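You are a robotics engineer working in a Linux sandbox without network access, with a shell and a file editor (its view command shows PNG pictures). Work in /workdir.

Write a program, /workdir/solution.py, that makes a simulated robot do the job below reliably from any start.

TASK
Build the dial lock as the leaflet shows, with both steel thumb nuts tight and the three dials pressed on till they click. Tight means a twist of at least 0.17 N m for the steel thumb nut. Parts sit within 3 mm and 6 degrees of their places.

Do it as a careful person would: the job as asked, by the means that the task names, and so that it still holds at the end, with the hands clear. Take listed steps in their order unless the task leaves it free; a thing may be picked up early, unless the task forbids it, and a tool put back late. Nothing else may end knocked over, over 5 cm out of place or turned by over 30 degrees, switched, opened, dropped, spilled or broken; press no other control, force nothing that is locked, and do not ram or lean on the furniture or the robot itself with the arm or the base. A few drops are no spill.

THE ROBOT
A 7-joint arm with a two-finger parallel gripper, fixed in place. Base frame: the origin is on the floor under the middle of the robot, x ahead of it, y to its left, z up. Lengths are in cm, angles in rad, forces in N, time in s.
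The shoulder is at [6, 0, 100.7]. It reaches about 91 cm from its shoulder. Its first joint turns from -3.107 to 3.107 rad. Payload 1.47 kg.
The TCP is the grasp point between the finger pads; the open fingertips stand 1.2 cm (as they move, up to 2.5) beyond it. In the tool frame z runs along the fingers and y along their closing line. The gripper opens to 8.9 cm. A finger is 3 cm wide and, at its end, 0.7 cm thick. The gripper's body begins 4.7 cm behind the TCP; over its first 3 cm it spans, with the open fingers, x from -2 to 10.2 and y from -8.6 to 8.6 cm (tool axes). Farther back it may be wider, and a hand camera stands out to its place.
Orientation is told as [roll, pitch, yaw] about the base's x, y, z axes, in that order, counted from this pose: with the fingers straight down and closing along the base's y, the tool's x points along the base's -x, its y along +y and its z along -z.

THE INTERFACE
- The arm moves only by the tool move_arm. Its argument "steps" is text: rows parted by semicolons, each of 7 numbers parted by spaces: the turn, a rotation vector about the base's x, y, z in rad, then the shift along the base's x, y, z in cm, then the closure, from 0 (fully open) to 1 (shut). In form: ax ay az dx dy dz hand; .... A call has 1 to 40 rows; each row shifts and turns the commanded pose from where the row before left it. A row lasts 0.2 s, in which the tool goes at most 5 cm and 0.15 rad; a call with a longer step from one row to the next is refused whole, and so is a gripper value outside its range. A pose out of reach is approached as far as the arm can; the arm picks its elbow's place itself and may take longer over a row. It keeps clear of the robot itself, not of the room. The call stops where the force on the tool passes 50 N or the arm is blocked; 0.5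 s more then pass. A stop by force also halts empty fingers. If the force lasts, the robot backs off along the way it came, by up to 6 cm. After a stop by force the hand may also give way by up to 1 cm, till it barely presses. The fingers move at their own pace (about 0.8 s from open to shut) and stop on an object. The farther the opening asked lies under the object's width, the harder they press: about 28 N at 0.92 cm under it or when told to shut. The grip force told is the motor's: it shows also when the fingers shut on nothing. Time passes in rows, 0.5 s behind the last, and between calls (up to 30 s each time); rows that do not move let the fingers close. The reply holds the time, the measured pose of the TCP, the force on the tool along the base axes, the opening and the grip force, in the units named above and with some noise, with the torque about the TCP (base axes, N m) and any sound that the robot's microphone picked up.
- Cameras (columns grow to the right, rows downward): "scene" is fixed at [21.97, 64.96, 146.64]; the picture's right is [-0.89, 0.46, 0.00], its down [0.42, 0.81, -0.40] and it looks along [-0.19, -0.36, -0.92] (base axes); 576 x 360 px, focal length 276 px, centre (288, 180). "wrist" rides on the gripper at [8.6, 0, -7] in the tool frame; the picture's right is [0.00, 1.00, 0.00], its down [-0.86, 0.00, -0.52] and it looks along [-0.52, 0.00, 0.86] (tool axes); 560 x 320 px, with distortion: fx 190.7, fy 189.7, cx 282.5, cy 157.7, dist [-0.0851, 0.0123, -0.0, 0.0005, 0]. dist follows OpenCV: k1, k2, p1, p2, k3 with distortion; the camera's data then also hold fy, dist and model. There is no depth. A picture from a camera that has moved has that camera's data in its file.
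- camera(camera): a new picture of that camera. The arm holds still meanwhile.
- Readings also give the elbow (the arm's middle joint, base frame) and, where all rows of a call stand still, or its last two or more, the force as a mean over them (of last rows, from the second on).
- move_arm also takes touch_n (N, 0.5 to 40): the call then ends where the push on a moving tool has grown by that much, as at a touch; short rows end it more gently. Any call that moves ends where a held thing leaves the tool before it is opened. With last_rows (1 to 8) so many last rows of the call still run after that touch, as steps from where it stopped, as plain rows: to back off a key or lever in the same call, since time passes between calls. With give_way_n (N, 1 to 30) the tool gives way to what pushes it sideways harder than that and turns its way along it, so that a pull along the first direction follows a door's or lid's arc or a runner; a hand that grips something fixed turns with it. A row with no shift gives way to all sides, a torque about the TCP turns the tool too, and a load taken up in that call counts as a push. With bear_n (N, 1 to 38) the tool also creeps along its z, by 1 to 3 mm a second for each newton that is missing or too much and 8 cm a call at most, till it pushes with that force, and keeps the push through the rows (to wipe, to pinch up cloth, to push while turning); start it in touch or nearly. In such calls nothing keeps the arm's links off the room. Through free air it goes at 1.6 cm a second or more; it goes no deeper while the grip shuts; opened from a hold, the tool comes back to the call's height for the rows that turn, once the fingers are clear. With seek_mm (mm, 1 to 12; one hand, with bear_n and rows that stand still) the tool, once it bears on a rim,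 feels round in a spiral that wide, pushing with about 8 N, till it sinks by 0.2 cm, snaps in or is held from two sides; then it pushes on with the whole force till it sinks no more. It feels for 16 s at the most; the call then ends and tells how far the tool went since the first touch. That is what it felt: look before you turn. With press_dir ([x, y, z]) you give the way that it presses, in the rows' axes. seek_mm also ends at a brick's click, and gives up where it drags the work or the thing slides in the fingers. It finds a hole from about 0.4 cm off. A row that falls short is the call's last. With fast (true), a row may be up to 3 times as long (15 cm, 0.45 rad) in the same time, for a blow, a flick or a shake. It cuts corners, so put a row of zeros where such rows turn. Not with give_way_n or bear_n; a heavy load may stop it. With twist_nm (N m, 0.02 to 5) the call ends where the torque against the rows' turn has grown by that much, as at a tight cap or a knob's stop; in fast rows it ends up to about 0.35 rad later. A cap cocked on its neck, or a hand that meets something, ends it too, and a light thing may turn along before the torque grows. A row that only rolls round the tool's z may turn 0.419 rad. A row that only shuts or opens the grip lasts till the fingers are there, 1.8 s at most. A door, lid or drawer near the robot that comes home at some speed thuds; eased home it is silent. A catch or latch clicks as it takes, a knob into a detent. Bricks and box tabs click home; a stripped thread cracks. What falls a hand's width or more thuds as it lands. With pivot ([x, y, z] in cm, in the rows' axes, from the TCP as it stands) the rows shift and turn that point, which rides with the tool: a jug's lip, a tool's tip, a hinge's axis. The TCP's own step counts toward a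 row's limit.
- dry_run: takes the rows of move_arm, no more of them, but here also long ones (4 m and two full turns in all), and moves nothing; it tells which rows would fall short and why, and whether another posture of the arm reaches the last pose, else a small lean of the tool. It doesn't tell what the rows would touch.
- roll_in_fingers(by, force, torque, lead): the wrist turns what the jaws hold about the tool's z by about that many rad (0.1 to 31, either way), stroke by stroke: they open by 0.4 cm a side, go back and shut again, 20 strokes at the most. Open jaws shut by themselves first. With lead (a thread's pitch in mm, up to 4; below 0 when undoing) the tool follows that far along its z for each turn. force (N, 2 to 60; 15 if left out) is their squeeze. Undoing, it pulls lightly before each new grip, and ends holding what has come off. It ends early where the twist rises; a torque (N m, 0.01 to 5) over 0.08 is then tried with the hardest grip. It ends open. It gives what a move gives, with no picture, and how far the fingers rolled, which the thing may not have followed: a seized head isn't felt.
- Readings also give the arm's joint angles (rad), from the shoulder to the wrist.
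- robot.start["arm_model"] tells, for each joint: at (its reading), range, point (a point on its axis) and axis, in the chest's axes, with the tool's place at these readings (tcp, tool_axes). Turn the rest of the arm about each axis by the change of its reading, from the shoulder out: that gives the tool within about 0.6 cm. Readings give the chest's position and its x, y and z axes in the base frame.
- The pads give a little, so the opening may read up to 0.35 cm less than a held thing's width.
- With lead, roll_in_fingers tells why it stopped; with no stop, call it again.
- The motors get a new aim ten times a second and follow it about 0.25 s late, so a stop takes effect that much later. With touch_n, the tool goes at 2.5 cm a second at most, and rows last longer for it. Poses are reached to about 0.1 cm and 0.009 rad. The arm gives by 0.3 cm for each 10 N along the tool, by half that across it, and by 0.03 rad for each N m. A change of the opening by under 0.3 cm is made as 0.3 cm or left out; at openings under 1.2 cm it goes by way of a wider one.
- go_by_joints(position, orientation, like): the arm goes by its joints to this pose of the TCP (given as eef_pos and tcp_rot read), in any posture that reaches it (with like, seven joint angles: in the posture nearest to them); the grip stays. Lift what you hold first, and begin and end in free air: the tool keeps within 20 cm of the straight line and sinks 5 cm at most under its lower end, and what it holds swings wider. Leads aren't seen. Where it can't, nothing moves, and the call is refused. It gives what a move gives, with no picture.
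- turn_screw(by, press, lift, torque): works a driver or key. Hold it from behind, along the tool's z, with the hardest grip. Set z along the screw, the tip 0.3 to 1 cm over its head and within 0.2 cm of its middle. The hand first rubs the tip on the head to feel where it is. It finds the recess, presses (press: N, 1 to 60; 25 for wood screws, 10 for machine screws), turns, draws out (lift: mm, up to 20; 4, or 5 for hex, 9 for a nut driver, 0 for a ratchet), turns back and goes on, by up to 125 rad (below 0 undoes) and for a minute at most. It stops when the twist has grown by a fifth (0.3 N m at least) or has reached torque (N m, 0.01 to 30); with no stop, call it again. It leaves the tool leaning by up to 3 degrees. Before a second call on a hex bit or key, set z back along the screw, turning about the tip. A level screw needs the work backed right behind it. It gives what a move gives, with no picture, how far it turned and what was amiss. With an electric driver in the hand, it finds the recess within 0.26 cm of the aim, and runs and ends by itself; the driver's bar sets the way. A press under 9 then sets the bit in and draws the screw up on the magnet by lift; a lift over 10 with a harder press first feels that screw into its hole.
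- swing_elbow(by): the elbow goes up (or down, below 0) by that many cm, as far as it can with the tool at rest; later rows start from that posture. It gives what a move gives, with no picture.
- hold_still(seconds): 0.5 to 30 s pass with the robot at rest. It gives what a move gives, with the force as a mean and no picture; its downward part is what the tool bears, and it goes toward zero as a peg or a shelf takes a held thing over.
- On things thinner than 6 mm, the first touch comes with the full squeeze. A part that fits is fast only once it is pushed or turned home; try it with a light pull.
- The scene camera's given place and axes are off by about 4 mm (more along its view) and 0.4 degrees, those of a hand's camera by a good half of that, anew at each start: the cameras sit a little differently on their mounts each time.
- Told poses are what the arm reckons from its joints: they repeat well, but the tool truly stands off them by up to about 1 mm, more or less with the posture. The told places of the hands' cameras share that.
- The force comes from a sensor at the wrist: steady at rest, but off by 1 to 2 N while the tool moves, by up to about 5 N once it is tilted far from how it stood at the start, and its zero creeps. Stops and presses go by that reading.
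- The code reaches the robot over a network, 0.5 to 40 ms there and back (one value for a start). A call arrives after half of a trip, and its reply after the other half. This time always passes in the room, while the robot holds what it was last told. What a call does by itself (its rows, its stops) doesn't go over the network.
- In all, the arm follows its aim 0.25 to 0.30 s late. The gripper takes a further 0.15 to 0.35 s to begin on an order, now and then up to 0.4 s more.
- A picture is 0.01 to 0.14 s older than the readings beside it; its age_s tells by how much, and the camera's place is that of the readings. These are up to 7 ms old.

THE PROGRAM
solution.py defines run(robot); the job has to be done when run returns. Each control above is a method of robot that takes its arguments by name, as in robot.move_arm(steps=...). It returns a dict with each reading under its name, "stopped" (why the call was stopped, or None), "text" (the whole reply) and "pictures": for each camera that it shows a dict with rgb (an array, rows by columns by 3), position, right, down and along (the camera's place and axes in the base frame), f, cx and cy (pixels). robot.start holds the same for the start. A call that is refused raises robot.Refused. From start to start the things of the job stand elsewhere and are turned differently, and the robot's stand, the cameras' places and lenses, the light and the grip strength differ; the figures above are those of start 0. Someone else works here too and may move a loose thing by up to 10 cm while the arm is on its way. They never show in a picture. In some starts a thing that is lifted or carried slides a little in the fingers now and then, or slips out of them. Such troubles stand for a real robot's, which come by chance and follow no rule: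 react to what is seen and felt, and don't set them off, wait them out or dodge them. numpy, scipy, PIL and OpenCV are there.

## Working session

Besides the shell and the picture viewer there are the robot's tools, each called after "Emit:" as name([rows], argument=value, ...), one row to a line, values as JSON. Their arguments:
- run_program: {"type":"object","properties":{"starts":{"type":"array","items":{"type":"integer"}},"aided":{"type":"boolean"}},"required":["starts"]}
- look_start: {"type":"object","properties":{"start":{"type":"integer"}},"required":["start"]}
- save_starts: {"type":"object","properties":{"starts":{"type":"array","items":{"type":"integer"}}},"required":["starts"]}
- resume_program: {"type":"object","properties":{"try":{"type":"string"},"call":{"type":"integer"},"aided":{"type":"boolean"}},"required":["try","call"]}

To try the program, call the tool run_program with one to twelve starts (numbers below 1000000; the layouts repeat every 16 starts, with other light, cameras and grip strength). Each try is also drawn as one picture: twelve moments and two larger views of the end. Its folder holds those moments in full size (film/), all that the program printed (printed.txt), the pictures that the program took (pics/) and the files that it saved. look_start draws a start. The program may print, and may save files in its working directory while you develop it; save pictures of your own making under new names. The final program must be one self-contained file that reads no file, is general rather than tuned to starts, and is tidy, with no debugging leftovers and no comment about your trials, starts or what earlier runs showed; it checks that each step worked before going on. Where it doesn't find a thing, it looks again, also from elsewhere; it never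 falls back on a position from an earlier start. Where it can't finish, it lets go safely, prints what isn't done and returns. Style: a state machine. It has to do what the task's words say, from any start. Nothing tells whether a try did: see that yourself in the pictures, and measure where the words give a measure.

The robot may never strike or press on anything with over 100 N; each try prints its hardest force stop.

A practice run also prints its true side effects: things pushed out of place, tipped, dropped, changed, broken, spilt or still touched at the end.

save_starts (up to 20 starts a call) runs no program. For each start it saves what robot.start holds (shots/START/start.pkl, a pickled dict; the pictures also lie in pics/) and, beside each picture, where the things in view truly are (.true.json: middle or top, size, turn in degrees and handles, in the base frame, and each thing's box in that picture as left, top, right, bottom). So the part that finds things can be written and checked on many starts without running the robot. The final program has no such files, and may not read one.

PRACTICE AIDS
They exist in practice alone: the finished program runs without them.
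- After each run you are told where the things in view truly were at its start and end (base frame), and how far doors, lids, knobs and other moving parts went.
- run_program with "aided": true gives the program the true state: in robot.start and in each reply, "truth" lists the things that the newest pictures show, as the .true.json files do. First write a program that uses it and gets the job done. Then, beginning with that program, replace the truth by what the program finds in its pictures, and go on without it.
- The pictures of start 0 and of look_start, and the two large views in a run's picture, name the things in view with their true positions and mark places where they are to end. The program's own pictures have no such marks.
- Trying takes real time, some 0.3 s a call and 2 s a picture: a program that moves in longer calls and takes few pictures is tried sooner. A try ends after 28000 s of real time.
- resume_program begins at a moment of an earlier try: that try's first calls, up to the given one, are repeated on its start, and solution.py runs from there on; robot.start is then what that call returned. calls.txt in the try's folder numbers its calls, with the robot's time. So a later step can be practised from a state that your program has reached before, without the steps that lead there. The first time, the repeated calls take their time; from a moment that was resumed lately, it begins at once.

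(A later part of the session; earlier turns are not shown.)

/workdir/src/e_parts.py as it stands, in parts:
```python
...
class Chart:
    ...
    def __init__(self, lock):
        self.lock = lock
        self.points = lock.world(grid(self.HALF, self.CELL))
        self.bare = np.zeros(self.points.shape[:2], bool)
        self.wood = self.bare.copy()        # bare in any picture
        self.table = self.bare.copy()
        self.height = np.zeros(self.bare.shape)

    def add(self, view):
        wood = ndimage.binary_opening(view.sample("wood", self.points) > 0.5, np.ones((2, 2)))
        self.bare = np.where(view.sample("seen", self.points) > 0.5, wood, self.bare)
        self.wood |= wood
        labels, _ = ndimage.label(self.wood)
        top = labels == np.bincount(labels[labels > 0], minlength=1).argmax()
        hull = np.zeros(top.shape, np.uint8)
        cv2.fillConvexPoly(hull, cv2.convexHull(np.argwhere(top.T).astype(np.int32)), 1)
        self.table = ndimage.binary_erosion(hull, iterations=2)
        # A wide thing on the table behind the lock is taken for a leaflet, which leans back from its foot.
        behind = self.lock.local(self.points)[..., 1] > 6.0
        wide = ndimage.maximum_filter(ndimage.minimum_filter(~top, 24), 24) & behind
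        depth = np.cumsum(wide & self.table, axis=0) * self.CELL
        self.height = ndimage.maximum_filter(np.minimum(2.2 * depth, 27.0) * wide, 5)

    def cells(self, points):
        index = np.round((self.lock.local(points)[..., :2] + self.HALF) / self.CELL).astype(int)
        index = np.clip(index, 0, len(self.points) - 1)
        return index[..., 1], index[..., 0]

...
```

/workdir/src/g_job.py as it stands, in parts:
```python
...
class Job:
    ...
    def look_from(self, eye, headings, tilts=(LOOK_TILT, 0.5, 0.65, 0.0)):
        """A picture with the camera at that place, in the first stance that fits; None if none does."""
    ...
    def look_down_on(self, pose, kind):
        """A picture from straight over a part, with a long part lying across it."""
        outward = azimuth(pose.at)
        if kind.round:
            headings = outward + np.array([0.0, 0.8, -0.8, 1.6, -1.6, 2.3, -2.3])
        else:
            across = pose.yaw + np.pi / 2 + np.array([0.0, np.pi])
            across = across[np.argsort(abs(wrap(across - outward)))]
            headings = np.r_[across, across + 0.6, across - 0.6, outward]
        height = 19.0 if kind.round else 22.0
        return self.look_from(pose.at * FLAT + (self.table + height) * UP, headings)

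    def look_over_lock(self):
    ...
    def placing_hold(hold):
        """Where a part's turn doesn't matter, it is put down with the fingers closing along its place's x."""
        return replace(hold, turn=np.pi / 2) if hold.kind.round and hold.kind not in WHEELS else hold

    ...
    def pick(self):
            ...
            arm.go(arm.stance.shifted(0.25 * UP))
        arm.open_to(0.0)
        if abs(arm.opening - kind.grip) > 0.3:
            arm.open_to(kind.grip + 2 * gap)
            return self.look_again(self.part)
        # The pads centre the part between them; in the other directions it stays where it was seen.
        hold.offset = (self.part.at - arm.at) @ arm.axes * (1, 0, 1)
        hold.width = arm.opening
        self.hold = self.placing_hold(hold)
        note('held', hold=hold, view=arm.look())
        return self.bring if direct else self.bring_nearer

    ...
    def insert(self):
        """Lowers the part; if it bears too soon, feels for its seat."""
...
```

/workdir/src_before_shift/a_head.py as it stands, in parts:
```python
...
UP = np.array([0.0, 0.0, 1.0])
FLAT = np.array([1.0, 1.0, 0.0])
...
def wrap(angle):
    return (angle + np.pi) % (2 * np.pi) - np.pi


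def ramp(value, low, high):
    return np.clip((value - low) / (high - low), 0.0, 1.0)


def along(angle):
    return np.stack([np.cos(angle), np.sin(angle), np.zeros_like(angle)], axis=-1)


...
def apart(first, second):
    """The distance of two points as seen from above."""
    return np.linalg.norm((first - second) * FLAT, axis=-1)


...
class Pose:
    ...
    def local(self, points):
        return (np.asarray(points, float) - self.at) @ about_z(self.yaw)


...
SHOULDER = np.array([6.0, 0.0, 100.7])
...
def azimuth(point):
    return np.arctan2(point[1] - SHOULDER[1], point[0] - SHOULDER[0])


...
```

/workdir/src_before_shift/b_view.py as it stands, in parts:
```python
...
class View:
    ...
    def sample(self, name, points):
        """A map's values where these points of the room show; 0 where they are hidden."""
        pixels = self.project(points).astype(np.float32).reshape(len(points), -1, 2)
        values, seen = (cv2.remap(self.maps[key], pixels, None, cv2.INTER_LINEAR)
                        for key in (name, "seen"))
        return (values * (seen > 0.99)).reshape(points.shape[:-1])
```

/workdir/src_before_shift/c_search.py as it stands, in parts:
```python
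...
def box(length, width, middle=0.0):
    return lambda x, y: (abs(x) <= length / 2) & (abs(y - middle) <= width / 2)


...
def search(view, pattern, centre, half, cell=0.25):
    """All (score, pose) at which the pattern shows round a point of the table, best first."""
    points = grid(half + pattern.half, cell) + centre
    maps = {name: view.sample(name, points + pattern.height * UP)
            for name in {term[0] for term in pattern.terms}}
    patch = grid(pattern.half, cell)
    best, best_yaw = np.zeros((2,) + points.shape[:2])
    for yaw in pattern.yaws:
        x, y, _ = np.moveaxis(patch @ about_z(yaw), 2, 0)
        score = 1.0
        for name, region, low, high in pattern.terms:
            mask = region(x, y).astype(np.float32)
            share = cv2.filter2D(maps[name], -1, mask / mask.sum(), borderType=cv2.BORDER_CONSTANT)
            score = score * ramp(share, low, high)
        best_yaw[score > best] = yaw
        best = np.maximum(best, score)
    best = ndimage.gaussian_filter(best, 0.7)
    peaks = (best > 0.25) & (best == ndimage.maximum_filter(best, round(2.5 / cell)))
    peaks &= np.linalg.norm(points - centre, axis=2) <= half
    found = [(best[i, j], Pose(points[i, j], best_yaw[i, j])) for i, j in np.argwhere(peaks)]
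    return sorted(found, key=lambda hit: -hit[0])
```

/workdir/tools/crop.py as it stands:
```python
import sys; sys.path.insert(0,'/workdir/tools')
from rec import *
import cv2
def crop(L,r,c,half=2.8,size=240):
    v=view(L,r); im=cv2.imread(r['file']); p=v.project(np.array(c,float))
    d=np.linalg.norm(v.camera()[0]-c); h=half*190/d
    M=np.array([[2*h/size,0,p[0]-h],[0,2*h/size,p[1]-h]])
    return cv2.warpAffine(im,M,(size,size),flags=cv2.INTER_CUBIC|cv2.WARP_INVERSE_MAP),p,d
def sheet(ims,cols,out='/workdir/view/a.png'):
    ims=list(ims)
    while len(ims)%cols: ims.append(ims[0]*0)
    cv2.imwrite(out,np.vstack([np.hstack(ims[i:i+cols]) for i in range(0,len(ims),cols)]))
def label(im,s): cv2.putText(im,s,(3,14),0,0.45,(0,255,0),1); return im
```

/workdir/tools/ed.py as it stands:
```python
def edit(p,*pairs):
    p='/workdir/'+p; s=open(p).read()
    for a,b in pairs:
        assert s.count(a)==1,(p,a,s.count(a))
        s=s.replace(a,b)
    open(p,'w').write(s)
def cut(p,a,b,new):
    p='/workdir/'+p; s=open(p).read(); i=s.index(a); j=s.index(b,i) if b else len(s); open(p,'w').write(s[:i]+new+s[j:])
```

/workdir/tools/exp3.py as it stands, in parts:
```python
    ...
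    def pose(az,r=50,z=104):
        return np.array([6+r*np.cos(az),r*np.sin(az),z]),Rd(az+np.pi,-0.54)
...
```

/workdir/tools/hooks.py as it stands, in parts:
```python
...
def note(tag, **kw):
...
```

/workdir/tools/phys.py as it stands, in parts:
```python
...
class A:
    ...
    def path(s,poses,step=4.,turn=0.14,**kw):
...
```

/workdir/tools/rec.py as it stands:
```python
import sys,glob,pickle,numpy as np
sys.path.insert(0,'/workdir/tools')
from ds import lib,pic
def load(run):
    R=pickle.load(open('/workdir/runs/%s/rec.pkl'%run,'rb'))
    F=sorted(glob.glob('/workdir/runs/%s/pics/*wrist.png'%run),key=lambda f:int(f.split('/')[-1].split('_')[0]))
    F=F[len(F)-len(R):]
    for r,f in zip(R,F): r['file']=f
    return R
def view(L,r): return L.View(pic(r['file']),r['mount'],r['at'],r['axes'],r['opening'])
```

```bash
cd /workdir && head -60 runs/034_start3/log.txt | cut -c1-220; sed -n '/^1[5-9][0-9] /p' runs/034_start3/joints.txt | cut -c1-150 | head -40
```

```text
== [0 t0] find_case cover 1
   case score=0.000 pose=None 
   case score=0.682 pose=Pose([50.2 -9.6 74. ],90.0) 
  sightings [('drab', -3, 20, 0.92), ('drab', 8, 21, 0.69), ('drab', 21, -27, 0.47), ('drab', 17, -28, 0.47), ('drab', 3, -28, 0.47), ('drab', 7, -28, 0.47), ('drab', 12, -28, 0.47), ('drab', 38, -10, 0.47), ('drab', 38,
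== [13 t23] measure_case cover 1
     #15 swing_elbow {'by': 15.0} [42.8, -8.45, 95.14] F [-0.1, 0.0, -1.0] w 8.87 | out of reach, approached as far as the arm can: row 1
     #17 swing_elbow {'by': 15.0} [48.75, -10.28, 86.57] F [-0.6, -0.1, 0.1] w 8.87 | out of reach, approached as far as the arm can: row 1
     #19 swing_elbow {'by': 15.0} [50.22, -10.78, 83.78] F [-0.5, 0.0, 0.1] w 8.87 | out of reach, approached as far as the arm can: row 1
     #22 swing_elbow {'by': 15.0} [50.28, -10.15, 84.02] F [0.2, 0.0, 0.0] w 8.87 | out of reach, approached as far as the arm can: row 1
     #25 swing_elbow {'by': 15.0} [47.41, -9.86, 84.47] F [0.1, 0.1, -0.2] w 8.87 | out of reach, approached as far as the arm can: row 1
   lock pose=Pose([50.04 -9.44 74.09],-90.1) share=0.947 mount=[-0.248 -0.029  0.221 -0.001 -0.002 -0.002] views=6 
     #37 swing_elbow {'by': 15.0} [43.86, -9.46, 90.73] F [0.4, 0.0, -0.9] w 8.87 | out of reach, approached as far as the arm can: row 1
== [38 t58] find_part cover 1
     #40 swing_elbow {'by': 15.0} [64.49, -6.39, 86.86] F [0.3, 0.1, -1.1] w 8.87 | out of reach, approached as far as the arm can: row 1
   lying hits=((0.460,cover,Pose([71.7  -8.1  74.09],92.5))) 
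== [43 t64] find_part cover 1
   lying hits=((0.310,cover,Pose([ 73.15 -26.85  74.09],95.0)),(0.300,cover,Pose([ 73.65 -29.55  74.09],97.5))) 
== [47 t72] find_part cover 1
== [49 t79] find_part cover 1
   lying hits=((0.380,cover,Pose([ 72.3  -18.45  74.09],92.5))) 
== [53 t86] find_part cover 1
   lying hits=((0.380,cover,Pose([ 72.15 -15.75  74.09],92.5))) 
== [59 t96] find_part cover 1
   lying hits=((0.370,cover,Pose([ 71.95 -12.1   74.09],92.5))) 
== [63 t104] find_part cover 1
   lying hits=((0.330,cover,Pose([31.   -8.9  74.09],92.5))) 
== [65 t111] find_part cover 1
     #68 swing_elbow {'by': 15.0} [27.97, -5.33, 87.56] F [-0.2, -0.3, -0.1] w 8.87 | out of reach, approached as far as the arm can: row 1
     #70 swing_elbow {'by': 15.0} [30.41, -3.24, 86.88] F [-0.4, 0.0, 0.4] w 8.87 | out of reach, approached as far as the arm can: row 1
   lying hits=((0.260,cover,Pose([25.75  1.15 74.09],47.5))) 
== [71 t124] find_part cover 1
     #75 swing_elbow {'by': 15.0} [30.68, -2.07, 86.51] F [0.6, 0.1, -1.2] w 8.87 | out of reach, approached as far as the arm can: row 1
   lying hits=((0.270,cover,Pose([25.75 -4.2  74.09],130.0))) 
== [82 t150] find_part cover 1
== [82 t150] survey cover 1
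     #85 swing_elbow {'by': 15.0} [42.89, -18.08, 99.4] F [0.9, 0.4, -1.1] w 8.87 | out of reach, approached as far as the arm can: row 1
     #87 swing_elbow {'by': 15.0} [46.2, -22.62, 102.71] F [0.6, 0.1, -1.4] w 8.87 | out of reach, approached as far as the arm can: row 1
== [88 t162] find_part cover 1
     #90 swing_elbow {'by': 15.0} [65.74, -26.83, 86.88] F [0.3, 0.0, -1.2] w 8.87 | out of reach, approached as far as the arm can: row 1
   lying hits=((0.310,cover,Pose([ 73.14 -26.94  74.09],95.0)),(0.300,cover,Pose([ 73.74 -29.64  74.09],97.5))) 
== [93 t170] find_part cover 1
   lying hits=((0.370,cover,Pose([ 72.24 -15.74  74.09],92.5))) 
== [99 t180] find_part cover 1
   lying hits=((0.300,cover,Pose([ 72.59 -22.59  74.09],92.5))) 
== [103 t188] find_part cover 1
     #105 swing_elbow {'by': 15.0} [71.78, 1.24, 86.92] F [0.6, 0.1, -1.1] w 8.87 | out of reach, approached as far as the arm can: row 1
     #107 swing_elbow {'by': 15.0} [74.08, 11.82, 86.91] F [0.4, 0.1, -1.0] w 8.87 | out of reach, approached as far as the arm can: row 1
== [108 t198] find_part cover 1
   lying hits=((0.460,cover,Pose([72.94 -7.54 74.09],90.0))) 
== [113 t207] find_part cover 1
== [115 t213] find_part cover 1
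== [117 t218] find_part cover 1
== [117 t218] survey cover 1
== [119 t222] find_part cover 1
     #121 swing_elbow {'by': 15.0} [24.46, -5.56, 89.09] F [0.1, 0.0, -0.4] w 8.87 | out of reach, approached as far as the arm can: row 1
== [124 t230] find_part cover 1
   lying hits=((0.370,cover,Pose([ 73.14 -17.69  74.09],90.0))) 
== [128 t238] find_part cover 1
   lying hits=((0.320,cover,Pose([ 73.54 -26.24  74.09],92.5)),(0.300,cover,Pose([ 74.04 -29.04  74.09],95.0))) 
== [132 t245] find_part cover 1
151 move_ find_part 1 t285.6 r 62.80 z 86.90 az -0.097 [ 0.05  0.45 -0.16  1.84  0.15  0.56 -0.16] [ 23.   0. 125.]
153 move_ survey 1 t291.4 r 49.93 z 95.33 az 0.021 [ 0.5  -0.05 -0.36  2.23 -0.53  0.75  1.27] [ 10.  -0. 130.]
154 move_ survey 1 t293.6 r 39.87 z 102.67 az 0.182 [ 0.58 -0.18 -0.1   2.11 -0.53  1.42  2.04] [  6.  -0. 130.]
156 move_ find_part 1 t297.3 r 31.29 z 97.65 az 0.072 [ 0.66 -0.79 -0.34  2.68 -0.61  1.12  1.33] [ -7. -12. 125.]
157 move_ find_part 1 t299.5 r 22.34 z 91.90 az -0.155 [ 0.63 -1.33 -0.7   2.91 -0.72  1.41  0.37] [-14. -19. 112.]
158 swing find_part 1 t300.9 r 22.34 z 91.94 az -0.153 [ 0.07 -1.07 -0.24  2.96 -0.21  1.14 -0.09] [-17.  -3. 119.]
159 move_ find_part 1 t302.7 r 18.60 z 89.13 az -0.343 [ 0.04 -1.17 -0.4   3.02 -0.38  1.28 -0.51] [-19.  -3. 117.]
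161 move_ pick 1 t306.5 r 20.81 z 87.54 az -0.259 [-0.06 -0.94 -0.23  3.01 -0.21  1.07  0.14] [-15.   0. 122.]
162 move_ pick 1 t308.7 r 23.48 z 85.70 az -0.185 [-0.18 -0.72 -0.    2.98 -0.    0.88  0.89] [ -9.   3. 126.]
163 move_ pick 1 t310.9 r 25.25 z 80.51 az -0.146 [-0.27 -0.44  0.15  2.99  0.12  0.59  1.38] [ -1.   3. 129.]
164 move_ pick 1 t312.1 r 25.17 z 80.38 az -0.142 [-0.27 -0.44  0.16  3.    0.12  0.59  1.38] [ -1.   3. 129.]
166 move_ pick 1 t314.8 r 25.14 z 76.69 az -0.144 [-0.28 -0.25  0.17  3.01  0.11  0.38  1.39] [  4.   1. 130.]
167 move_ pick 1 t316.5 r 25.15 z 76.72 az -0.144 [-0.28 -0.26  0.17  3.01  0.12  0.38  1.39] [  4.   1. 130.]
169 move_ bring 1 t319.2 r 32.76 z 83.15 az -0.204 [-0.3  -0.24  0.1   2.72  0.04  0.65  1.36] [  5.   1. 130.]
170 move_ bring 1 t320.6 r 32.76 z 83.16 az -0.204 [-0.3  -0.24  0.1   2.72  0.04  0.65  1.36] [  4.   1. 130.]
171 move_ find_stray 1 t322.8 r 35.66 z 87.45 az -0.225 [-0.22 -0.32  0.04  2.69 -0.11  0.66  0.74] [  2.   1. 130.]
172 move_ find_stray 1 t325.4 r 39.11 z 90.79 az -0.245 [-0.01 -0.38 -0.27  2.69 -0.03  0.53 -0.26] [ -0.  -1. 130.]
174 move_ find_stray 1 t327.4 r 28.78 z 86.79 az -0.181 [-0.09 -0.75 -0.18  3.06 -0.1   0.53 -0.16] [-10.   1. 126.]
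176 move_ find_stray 1 t330.3 r 23.98 z 89.09 az -0.188 [-0.08 -0.78 -0.11  2.9  -0.09  1.02 -0.11] [-11.   1. 125.]
178 move_ pick 1 t334.4 r 27.89 z 86.92 az -0.161 [-0.21 -0.54  0.05  2.84  0.04  0.84  0.54] [ -4.   2. 128.]
179 move_ pick 1 t337.2 r 32.26 z 80.07 az -0.138 [-0.38 -0.16  0.26  2.77  0.08  0.53  1.36] [  7.   1. 130.]
180 move_ pick 1 t338.4 r 32.30 z 80.06 az -0.141 [-0.38 -0.16  0.26  2.77  0.07  0.53  1.37] [  7.   1. 130.]
182 move_ pick 1 t341.1 r 32.31 z 76.35 az -0.139 [-0.4  -0.01  0.26  2.78  0.    0.37  1.42] [ 11.  -1. 130.]
183 move_ pick 1 t342.3 r 32.29 z 76.35 az -0.139 [-0.4  -0.01  0.26  2.78  0.    0.37  1.42] [ 11.  -1. 130.]
185 move_ bring 1 t344.6 r 33.49 z 84.08 az -0.147 [-0.38 -0.25  0.24  2.7   0.09  0.68  1.38] [  4.   2. 130.]
186 move_ bring 1 t345.8 r 33.50 z 84.09 az -0.147 [-0.38 -0.25  0.24  2.7   0.09  0.68  1.38] [  4.   2. 130.]
187 move_ find_stray 1 t348.0 r 36.13 z 87.43 az -0.195 [-0.31 -0.3   0.16  2.67 -0.07  0.66  0.74] [  3.   2. 130.]
188 move_ find_stray 1 t350.6 r 39.09 z 90.74 az -0.244 [-0.1  -0.37 -0.18  2.69  0.02  0.53 -0.29] [  0.  -0. 130.]
190 move_ find_stray 1 t352.5 r 28.77 z 86.79 az -0.150 [-0.12 -0.75 -0.07  3.06  0.    0.53 -0.16] [-10.   2. 126.]
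192 move_ find_stray 1 t355.4 r 24.19 z 89.03 az -0.188 [-0.15 -0.77 -0.04  2.9  -0.03  1.   -0.12] [-11.   2. 125.]
194 move_ pick 1 t359.4 r 27.88 z 86.83 az -0.034 [ 0.08 -0.53 -0.12  2.83 -0.09  0.85 -0.66] [ -4.  -1. 129.]
195 move_ pick 1 t362.2 r 32.60 z 80.05 az 0.092 [ 0.32 -0.14 -0.24  2.76 -0.07  0.53 -1.41] [  7.  -1. 130.]
196 move_ pick 1 t363.4 r 32.56 z 80.04 az 0.092 [ 0.32 -0.15 -0.24  2.76 -0.07  0.53 -1.41] [  7.  -1. 130.]
197 move_ pick 1 t364.6 r 32.62 z 80.06 az 0.093 [ 0.32 -0.14 -0.24  2.76 -0.07  0.53 -1.41] [  7.  -1. 130.]
198 move_ pick 1 t365.8 r 32.56 z 80.14 az 0.093 [ 0.32 -0.15 -0.24  2.76 -0.07  0.53 -1.41] [  7.  -1. 130.]
```

```bash
cd /workdir && grep sightings runs/034_start*/log.txt | cut -c1-420; python3 - <<'E'
import sys; sys.path.insert(0,'/workdir/tools')
from crop import *
R=load('034_start3')
ims=[label(cv2.imread(r['file']),'%d %s'%(r['n'],r['state'][0])) for r in R if r['state'][0] in ('find_case','survey')][:8]
sheet(ims,2)
E
```

```text
runs/034_start0/log.txt:  sightings [('drab', -7, -17, 1.0), ('drab', -18, 14, 0.67), ('drab', -15, 14, 0.66), ('drab', 0, 14, 0.65), ('drab', -9, 14, 0.59), ('drab', 20, -28, 0.49), ('drab', 38, -12, 0.44), ('drab', -35, -29, 0.5), ('drab', -24, -29, 0.49), ('drab', -15, -28, 0.49), ('drab', 35, -10, 0.48), ('drab', -17, -28, 0.49), ('drab', -20, -28, 0.49), ('drab', 36, -6, 0.5), ('drab', -10, -28, 0.49), ('drab', 
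runs/034_start2/log.txt:  sightings [('drab', -6, 19, 0.85), ('drab', 7, 18, 0.61), ('drab', 37, -8, 0.49), ('drab', 20, -27, 0.49), ('drab', 17, -27, 0.48), ('drab', 12, 17, 0.8), ('drab', 0, 18, 0.71), ('drab', -3, 18, 0.71), ('drab', -32, -27, 0.49), ('drab', -27, -27, 0.49), ('drab', -23, -27, 0.49), ('drab', -18, -27, 0.49), ('drab', 35, -2, 0.46), ('drab', -10, -18, 1.0), ('drab', -13, -25, 0.27), ('drab', 36, 
runs/034_start21/log.txt:  sightings [('drab', -17, -16, 1.0), ('drab', -8, 21, 0.61), ('drab', -4, 20, 0.58), ('drab', 38, -8, 0.49), ('drab', 20, -28, 0.48), ('drab', 3, 20, 0.65), ('drab', -35, -28, 0.49), ('drab', -26, -28, 0.49), ('drab', -15, -28, 0.49), ('drab', -36, -28, 0.49), ('drab', -23, -28, 0.49), ('drab', -20, -28, 0.49), ('drab', 37, -4, 0.49), ('drab', -8, -14, 0.26), ('drab', 1, -27, 0.49), ('drab',
runs/034_start24/log.txt:  sightings [('drab', -11, -17, 1.0), ('drab', -1, 18, 0.84), ('drab', 37, -10, 0.49), ('drab', 21, -28, 0.48), ('drab', 5, 19, 0.69), ('drab', 16, 18, 0.61), ('drab', -28, -28, 0.49), ('drab', -23, -28, 0.49), ('drab', -36, -28, 0.49), ('drab', -16, -28, 0.49), ('drab', 36, -6, 0.44), ('drab', 37, -3, 0.49), ('drab', 37, 3, 0.49), ('drab', -34, -28, 0.49), ('drab', 1, -27, 0.48), ('drab', -1
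runs/034_start27/log.txt:  sightings [('drab', -17, -11, 1.0), ('drab', 0, 18, 0.84), ('drab', 21, -28, 0.49), ('drab', 16, -28, 0.48), ('drab', -10, -12, 0.48), ('drab', 38, -14, 0.39), ('drab', -8, 18, 0.25), ('drab', -28, -28, 0.49), ('drab', -35, -28, 0.49), ('drab', -32, -28, 0.49), ('drab', -24, -28, 0.49), ('drab', -19, -28, 0.49), ('drab', 36, -10, 0.49), ('drab', 36, -3, 0.49), ('drab', -1, -27, 0.48), ('dra
runs/034_start3/log.txt:  sightings [('drab', -3, 20, 0.92), ('drab', 8, 21, 0.69), ('drab', 21, -27, 0.47), ('drab', 17, -28, 0.47), ('drab', 3, -28, 0.47), ('drab', 7, -28, 0.47), ('drab', 12, -28, 0.47), ('drab', 38, -10, 0.47), ('drab', 38, -6, 0.47), ('drab', 16, 21, 0.76), ('drab', 10, 21, 0.72), ('drab', 2, 20, 0.68), ('drab', 37, -2, 0.47), ('drab', -17, -27, 0.45), ('drab', -11, -24, 0.27), ('drab', -7, -20,
runs/034_start30/log.txt:  sightings [('drab', -2, 16, 0.94), ('drab', 3, 18, 0.75), ('drab', -20, -9, 1.0), ('drab', 10, -27, 0.47), ('drab', 38, -4, 0.47), ('drab', 38, 1, 0.47), ('drab', 38, -8, 0.46), ('drab', 22, -27, 0.29), ('drab', 11, 21, 0.72), ('drab', 15, 22, 0.7), ('drab', -13, -27, 0.46), ('drab', -10, -28, 0.46), ('drab', 36, 4, 0.43), ('drab', -34, -27, 0.42), ('drab', -30, -27, 0.41), ('drab', -27, -2
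runs/034_start7/log.txt:  sightings [('drab', -14, -17, 1.0), ('drab', -15, 18, 0.74), ('drab', 37, -11, 0.49), ('drab', 21, -28, 0.48), ('drab', -31, -28, 0.49), ('drab', -20, -29, 0.49), ('drab', -36, -28, 0.5), ('drab', -28, -29, 0.49), ('drab', -9, -28, 0.49), ('drab', 36, -7, 0.5), ('drab', 4, 20, 0.39), ('drab', -3, -26, 0.26), ('drab', -14, -28, 0.49), ('drab', -22, -28, 0.49), ('drab', -2, -28, 0.49), ('drab'
```

View /workdir/view/a.png

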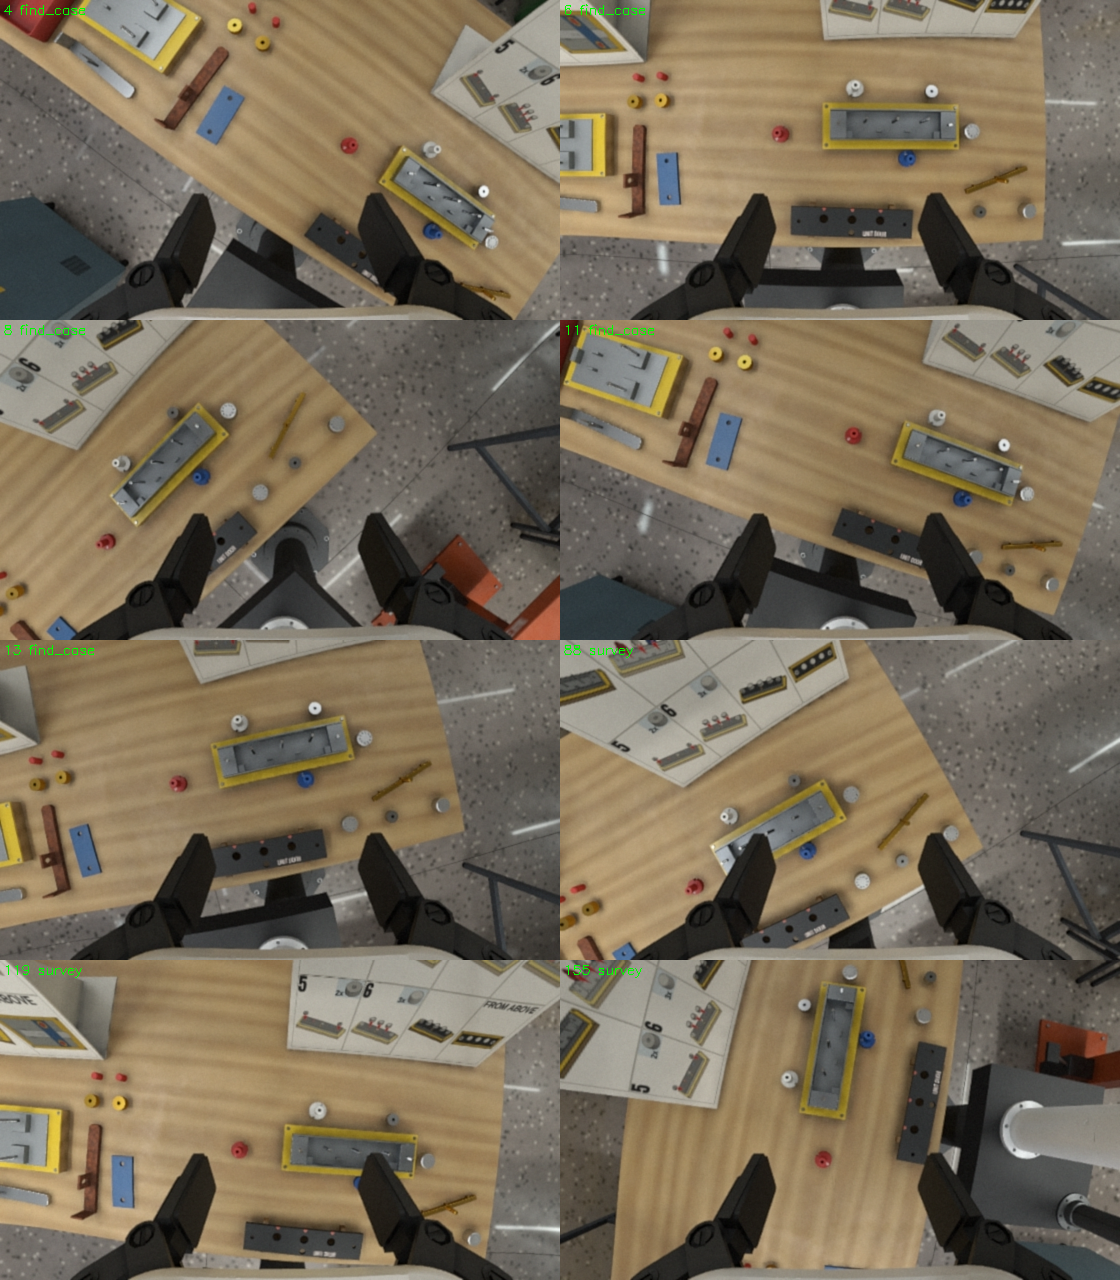

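```bash
cd /workdir && cat tools/t_far.py; cat tools/ds.py; grep -c "survey" runs/03[01]_start*/log.txt runs/029*/log.txt | tr '\n' ' '
```

```text
import sys; sys.path.insert(0,'/workdir/tools')
from rec import *
import glob
L=lib()
PAT={'red code wheel':L.RED_DISC,'white code wheel':L.GREY_DISC,'blue code wheel':L.BLUE_DISC,'steel thumb nut':L.GREY_DISC,'number dial':L.GREY_DISC,'locking bar':L.BRASS_ROD,'black lock cover':L.DRAB_PLATE}
res={}; bare=[]
for d in sorted(sum((glob.glob('/workdir/runs/%s*'%a) for a in sys.argv[1:]),[])):
    R=load(d.split('/')[-1]); best={}
    for r in [r for r in R if r['state'][0]=='find_case'][-3:]:
        v=view(L,r)
        for t in r['truth']:
            if t['name'] in PAT:
                c=np.array(t['centre'])*L.FLAT+74*L.UP
                h=L.search(v,PAT[t['name']],c,1.8,cell=.3); k=(t['name'],*np.round(c[:2]))
                best[k]=max(best.get(k,0),h[0][0] if h else 0)
    for k,s in best.items(): res.setdefault(k[0],[]).append((round(float(s),2),d.split('start')[-1]))
for k,v in res.items(): print(k,'median %.2f'%np.median([s for s,_ in v]),' '.join('%.2f(%s)'%x for x in sorted(v)[:7]))
import sys,glob,json,pickle,ast,re,numpy as np,cv2
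def lib(*parts):
    g={'__name__':'lib'}
    import types; m=types.ModuleType('lib'); sys.modules['lib']=m; m.note=lambda *a,**k: m.notes.append((a[0],k)); m.notes=[]
    for f in sorted(glob.glob('/workdir/src/*.py')):
        if not parts or f.split('/')[-1][0] in parts: exec(compile(open(f).read(),f,'exec'),m.__dict__)
    return m
RUN={0:'006',12:'006',14:'008',15:'008'}
def rundir(s): return '/workdir/runs/%s_start%d'%(RUN.get(s,'007'),s)
def pic(f):
    j=json.load(open(f[:-4]+'.json')); j['rgb']=cv2.imread(f)[...,::-1].copy(); return j
def survey(s): return [pic(f) for f in sorted(glob.glob(rundir(s)+'/pics/*wrist.png'))[1:5]]
def truth0(s):
    T=[];cur=None
    for l in open('/workdir/view/all.txt'):
        if l[0]!=' ': cur=int(l.split()[0])
        elif cur==s: T.append(ast.literal_eval(l.strip()))
    return T
from scipy.spatial.transform import Rotation as Rot
def mkview(L,p,mount=None,w=8.9):
    A=np.array([p['right'],p['down'],p['along']],float)
    T=np.array([[0,1,0],[-0.857,0,-0.515],[-0.515,0,0.857]])
    R=A.T@T
    return L.View(p,np.zeros(6) if mount is None else mount,np.array(p['position'])-R@[8.56,0,-7.06],R,w)
runs/030_start12/log.txt:0 runs/030_start15/log.txt:2 runs/030_start16/log.txt:0 runs/030_start17/log.txt:1 runs/030_start18/log.txt:0 runs/030_start19/log.txt:6 runs/030_start20/log.txt:0 runs/030_start9/log.txt:0 runs/031_start17/log.txt:20 runs/031_start21/log.txt:0 runs/031_start22/log.txt:1 runs/031_start23/log.txt:1 runs/031_start24/log.txt:0 runs/031_start26/log.txt:4 runs/031_start27/log.txt:0 runs/031_start29/log.txt:1 runs/031_start30/log.txt:0 runs/031_start31/log.txt:1 runs/029_start3/log.txt:6 runs/029_start5/log.txt:0 
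```

```bash
cd /workdir && python3 tools/t_far.py 030 031 034 > /tmp/far_a.txt; cp src/c_search.py /tmp/c_search.bak; python3 - <<'E'
import sys; sys.path.insert(0,'tools')
from ed import *
edit('src/c_search.py',
('''            for name in {term[0] for term in pattern.terms}}
''','''            for name in {"seen"} | {term[0] for term in pattern.terms}}
'''),
('''            share = cv2.filter2D(maps[name], -1, mask / mask.sum(), borderType=cv2.BORDER_CONSTANT)
            score = score * ramp(share, low, high)
''','''            share, seen = (cv2.filter2D(maps[key], -1, mask / mask.sum(), borderType=cv2.BORDER_CONSTANT)
                           for key in (name, "seen"))
            score = score * ramp(share / np.maximum(seen, 0.75), low, high)
'''))
E
time python3 tools/t_far.py 030 031 034 > /tmp/far_b.txt; cat /tmp/far_a.txt; echo; cat /tmp/far_b.txt
```

```text
red code wheel median 0.88 0.77(20) 0.82(22) 0.84(19) 0.85(12) 0.86(21) 0.86(26) 0.86(27)
white code wheel median 0.99 0.76(20) 0.92(17) 0.94(0) 0.94(17) 0.94(21) 0.96(16) 0.96(21)
blue code wheel median 0.86 0.66(21) 0.67(21) 0.80(16) 0.80(24) 0.80(24) 0.81(0) 0.84(3)
locking bar median 0.94 0.76(30) 0.77(30) 0.81(12) 0.85(26) 0.87(19) 0.87(3) 0.88(15)
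black lock cover median 1.00 0.72(3) 0.99(19) 1.00(0) 1.00(12) 1.00(15) 1.00(16) 1.00(17)
number dial median 0.99 0.00(23) 0.00(7) 0.41(20) 0.90(27) 0.90(27) 0.98(18) 0.98(19)
steel thumb nut median 0.93 0.00(22) 0.65(23) 0.70(19) 0.71(3) 0.78(16) 0.79(17) 0.80(0)

red code wheel median 0.89 0.84(19) 0.84(20) 0.85(12) 0.86(21) 0.86(26) 0.86(27) 0.86(27)
white code wheel median 0.99 0.88(20) 0.92(17) 0.94(17) 0.94(21) 0.96(16) 0.96(21) 0.97(0)
blue code wheel median 0.86 0.66(21) 0.67(21) 0.80(16) 0.80(24) 0.80(24) 0.81(0) 0.84(3)
locking bar median 0.94 0.76(30) 0.77(30) 0.81(12) 0.85(26) 0.87(19) 0.87(3) 0.88(15)
black lock cover median 1.00 1.00(0) 1.00(12) 1.00(15) 1.00(16) 1.00(17) 1.00(17) 1.00(18)
number dial median 0.99 0.00(23) 0.00(7) 0.69(20) 0.90(27) 0.90(27) 0.98(18) 0.98(19)
steel thumb nut median 0.94 0.28(22) 0.65(23) 0.70(19) 0.71(3) 0.78(16) 0.79(17) 0.80(0)
real	1m44.495s
user	1m44.216s
sys	0m0.168s
```

```bash
cd /workdir && grep -o "('drab', -[0-9]*, -\(1[5-9]\|2[0-4]\), [0-9.]*)" runs/034_start3/log.txt; sed -n '/^\(6[0-9]\|7[0-9]\|8[0-2]\) /p' runs/034_start3/joints.txt | cut -c1-130; python3 - <<'E'
import sys; sys.path.insert(0,'/workdir/tools')
from crop import *
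R=load('034_start3')
ims=[label(cv2.imread(r['file']),'%d %s'%(r['n'],r['state'][0])) for r in R if 62<r['n']<83 or 155<r['n']<162][:8]
sheet(ims,2)
E
```

```text
('drab', -11, -24, 0.27)
('drab', -7, -20, 0.75)
('drab', -7, -23, 0.25)
60 move_ find_part 1 t101.8 r 59.56 z 86.91 az -0.196 [-0.03  0.36 -0.19  1.97  0.28  0.54 -0.46] [ 21.  -1. 126.]
62 move_ find_part 1 t104.5 r 61.09 z 86.86 az -0.202 [-0.04  0.41 -0.19  1.9   0.28  0.56 -0.47] [ 22.  -2. 126.]
64 move_ find_part 1 t111.4 r 19.28 z 89.03 az -0.521 [-0.29 -1.08 -0.24  3.01 -0.23  1.2  -0.37] [-17.   6. 119.]
66 move_ find_part 1 t117.2 r 20.64 z 88.46 az -0.378 [-0.08 -1.08 -0.44  3.02 -0.33  1.13 -0.96] [-18.  -0. 119.]
67 move_ find_part 1 t119.4 r 22.66 z 87.60 az -0.239 [ 0.27 -0.9  -0.72  2.9  -0.39  1.1  -1.66] [-13.  -9. 122.]
68 swing find_part 1 t120.6 r 22.61 z 87.56 az -0.238 [-0.07 -0.76 -0.35  2.91 -0.06  1.04 -1.93] [-11.  -1. 125.]
69 move_ find_part 1 t123.0 r 24.60 z 86.86 az -0.132 [ 0.22 -0.47 -0.47  2.72 -0.05  1.1  -2.55] [ -2.  -4. 129.]
70 swing find_part 1 t124.1 r 24.62 z 86.88 az -0.132 [-0.06 -0.43 -0.19  2.72  0.08  1.1  -2.67] [ -1.  -0. 130.]
72 move_ find_part 1 t130.1 r 24.66 z 86.75 az -0.120 [-0.19 -0.56 -0.18  2.85  0.25  1.   -2.13] [ -5.   1. 128.]
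73 move_ find_part 1 t132.2 r 24.73 z 86.62 az -0.102 [-0.35 -0.87  0.02  3.08  0.48  0.82 -1.42] [-12.   7. 124.]
74 move_ find_part 1 t136.0 r 24.77 z 86.51 az -0.084 [ 0.78 -2.01 -1.18  3.16 -1.48  1.74  0.79] [-10. -23.  90.]
75 swing find_part 1 t136.9 r 24.77 z 86.51 az -0.084 [ 0.78 -2.01 -1.18  3.16 -1.48  1.74  0.79] [-10. -23.  90.]
76 move_ find_part 1 t139.3 r 24.73 z 86.25 az -0.068 [ 1.24 -1.43 -0.95  3.01 -1.33  1.72  2.06] [  1. -28. 108.]
77 swing find_part 1 t140.8 r 24.70 z 86.21 az -0.069 [ 0.53 -0.91 -0.37  3.08 -0.88  0.98  1.74] [-10. -12. 123.]
78 move_ find_part 1 t143.0 r 24.75 z 86.08 az -0.053 [ 0.48 -0.44 -0.2   2.79 -0.55  1.12  2.44] [ -1.  -5. 129.]
79 move_ find_part 1 t146.5 r 24.84 z 85.88 az -0.035 [ 0.35 -0.19 -0.23  2.57 -0.22  1.25  2.92] [  6.  -1. 130.]
81 move_ find_part 1 t149.5 r 24.64 z 86.94 az -0.030 [ 0.39 -0.44 -0.3   2.72 -0.29  1.14  2.83] [ -1.  -5. 129.]
```

View /workdir/view/a.png

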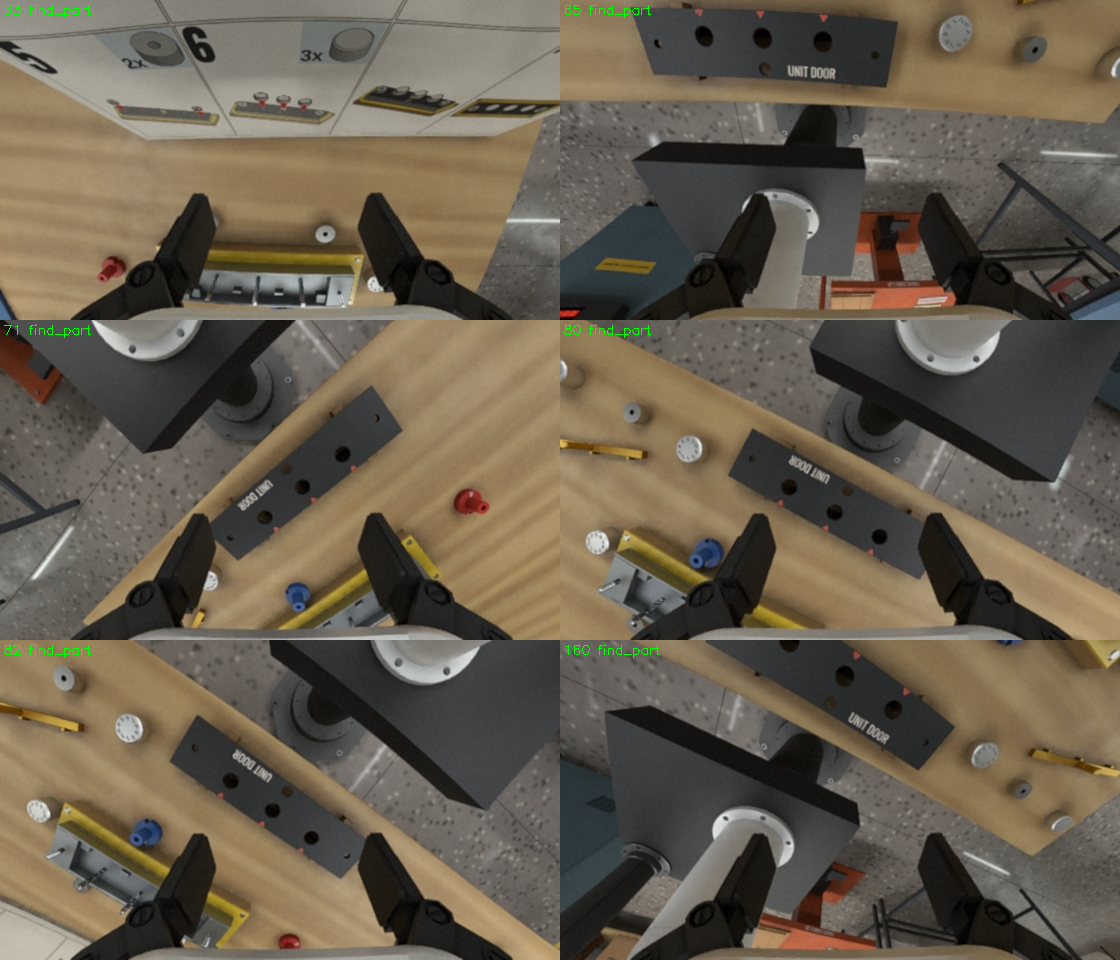

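```bash
cd /workdir && python3 - <<'E'
import sys; sys.path.insert(0,'tools')
from ed import *
p='src/g_job.py'
edit(p,
('''        outward = azimuth(pose.at)
        if kind.round:
            headings = outward + np.array([0.0, 0.8, -0.8, 1.6, -1.6, 2.3, -2.3])
        else:
            across = pose.yaw + np.pi / 2 + np.array([0.0, np.pi])
            across = across[np.argsort(abs(wrap(across - outward)))]
            headings = np.r_[across, across + 0.6, across - 0.6, outward]
        height = 19.0 if kind.round else 22.0
        return self.look_from(pose.at * FLAT + (self.table + height) * UP, headings)
''','''        outward, eye = azimuth(pose.at), pose.at * FLAT + (self.table + 19.0) * UP
        if kind.round:
            return self.look_from(eye, outward + np.array([0.0, 0.8, -0.8, 1.6, -1.6, 2.3, -2.3]))
        across = pose.yaw + np.pi / 2 + np.array([0.0, np.pi])
        across = across[np.argsort(abs(wrap(across - outward)))]
        # Close to the robot the tool can't tilt, and the camera then looks back.
        eye += 3.0 * UP + np.clip(36.0 - apart(eye, SHOULDER), 0.0, 4.0) * along(outward)
        return self.look_from(eye, np.r_[across, across + 0.6, across - 0.6, outward])
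'''),
('''        self.hold = self.placing_hold(hold)
        note('held\'''','''        self.hold = self.placing_hold(hold)
        if self.part.at[2] > self.table + 1.0:
            self.chart.add_rest(self.part)
        note('held\''''))
edit('src/e_parts.py',
('''        self.table = self.bare.copy()
''','''        self.table = self.bare.copy()
        self.rest = self.bare.copy()
'''),
('''        self.bare = np.where(view.sample("seen", self.points) > 0.5, wood, self.bare)
''','''        self.bare = np.where(view.sample("seen", self.points) > 0.5, wood, self.bare) & ~self.rest
'''),
('''    def cells(self, points):
''','''    def add_rest(self, cover):
        """The rest that the cover lay on has the table's colour, so its place is kept in mind."""
        x, y, _ = np.moveaxis(cover.local(self.points), 2, 0)
        self.rest |= box(17.0, 8.0)(x, y)
        self.bare &= ~self.rest

    def cells(self, points):
'''))
E
python3 tools/build.py
```

```text
1473 lines
```

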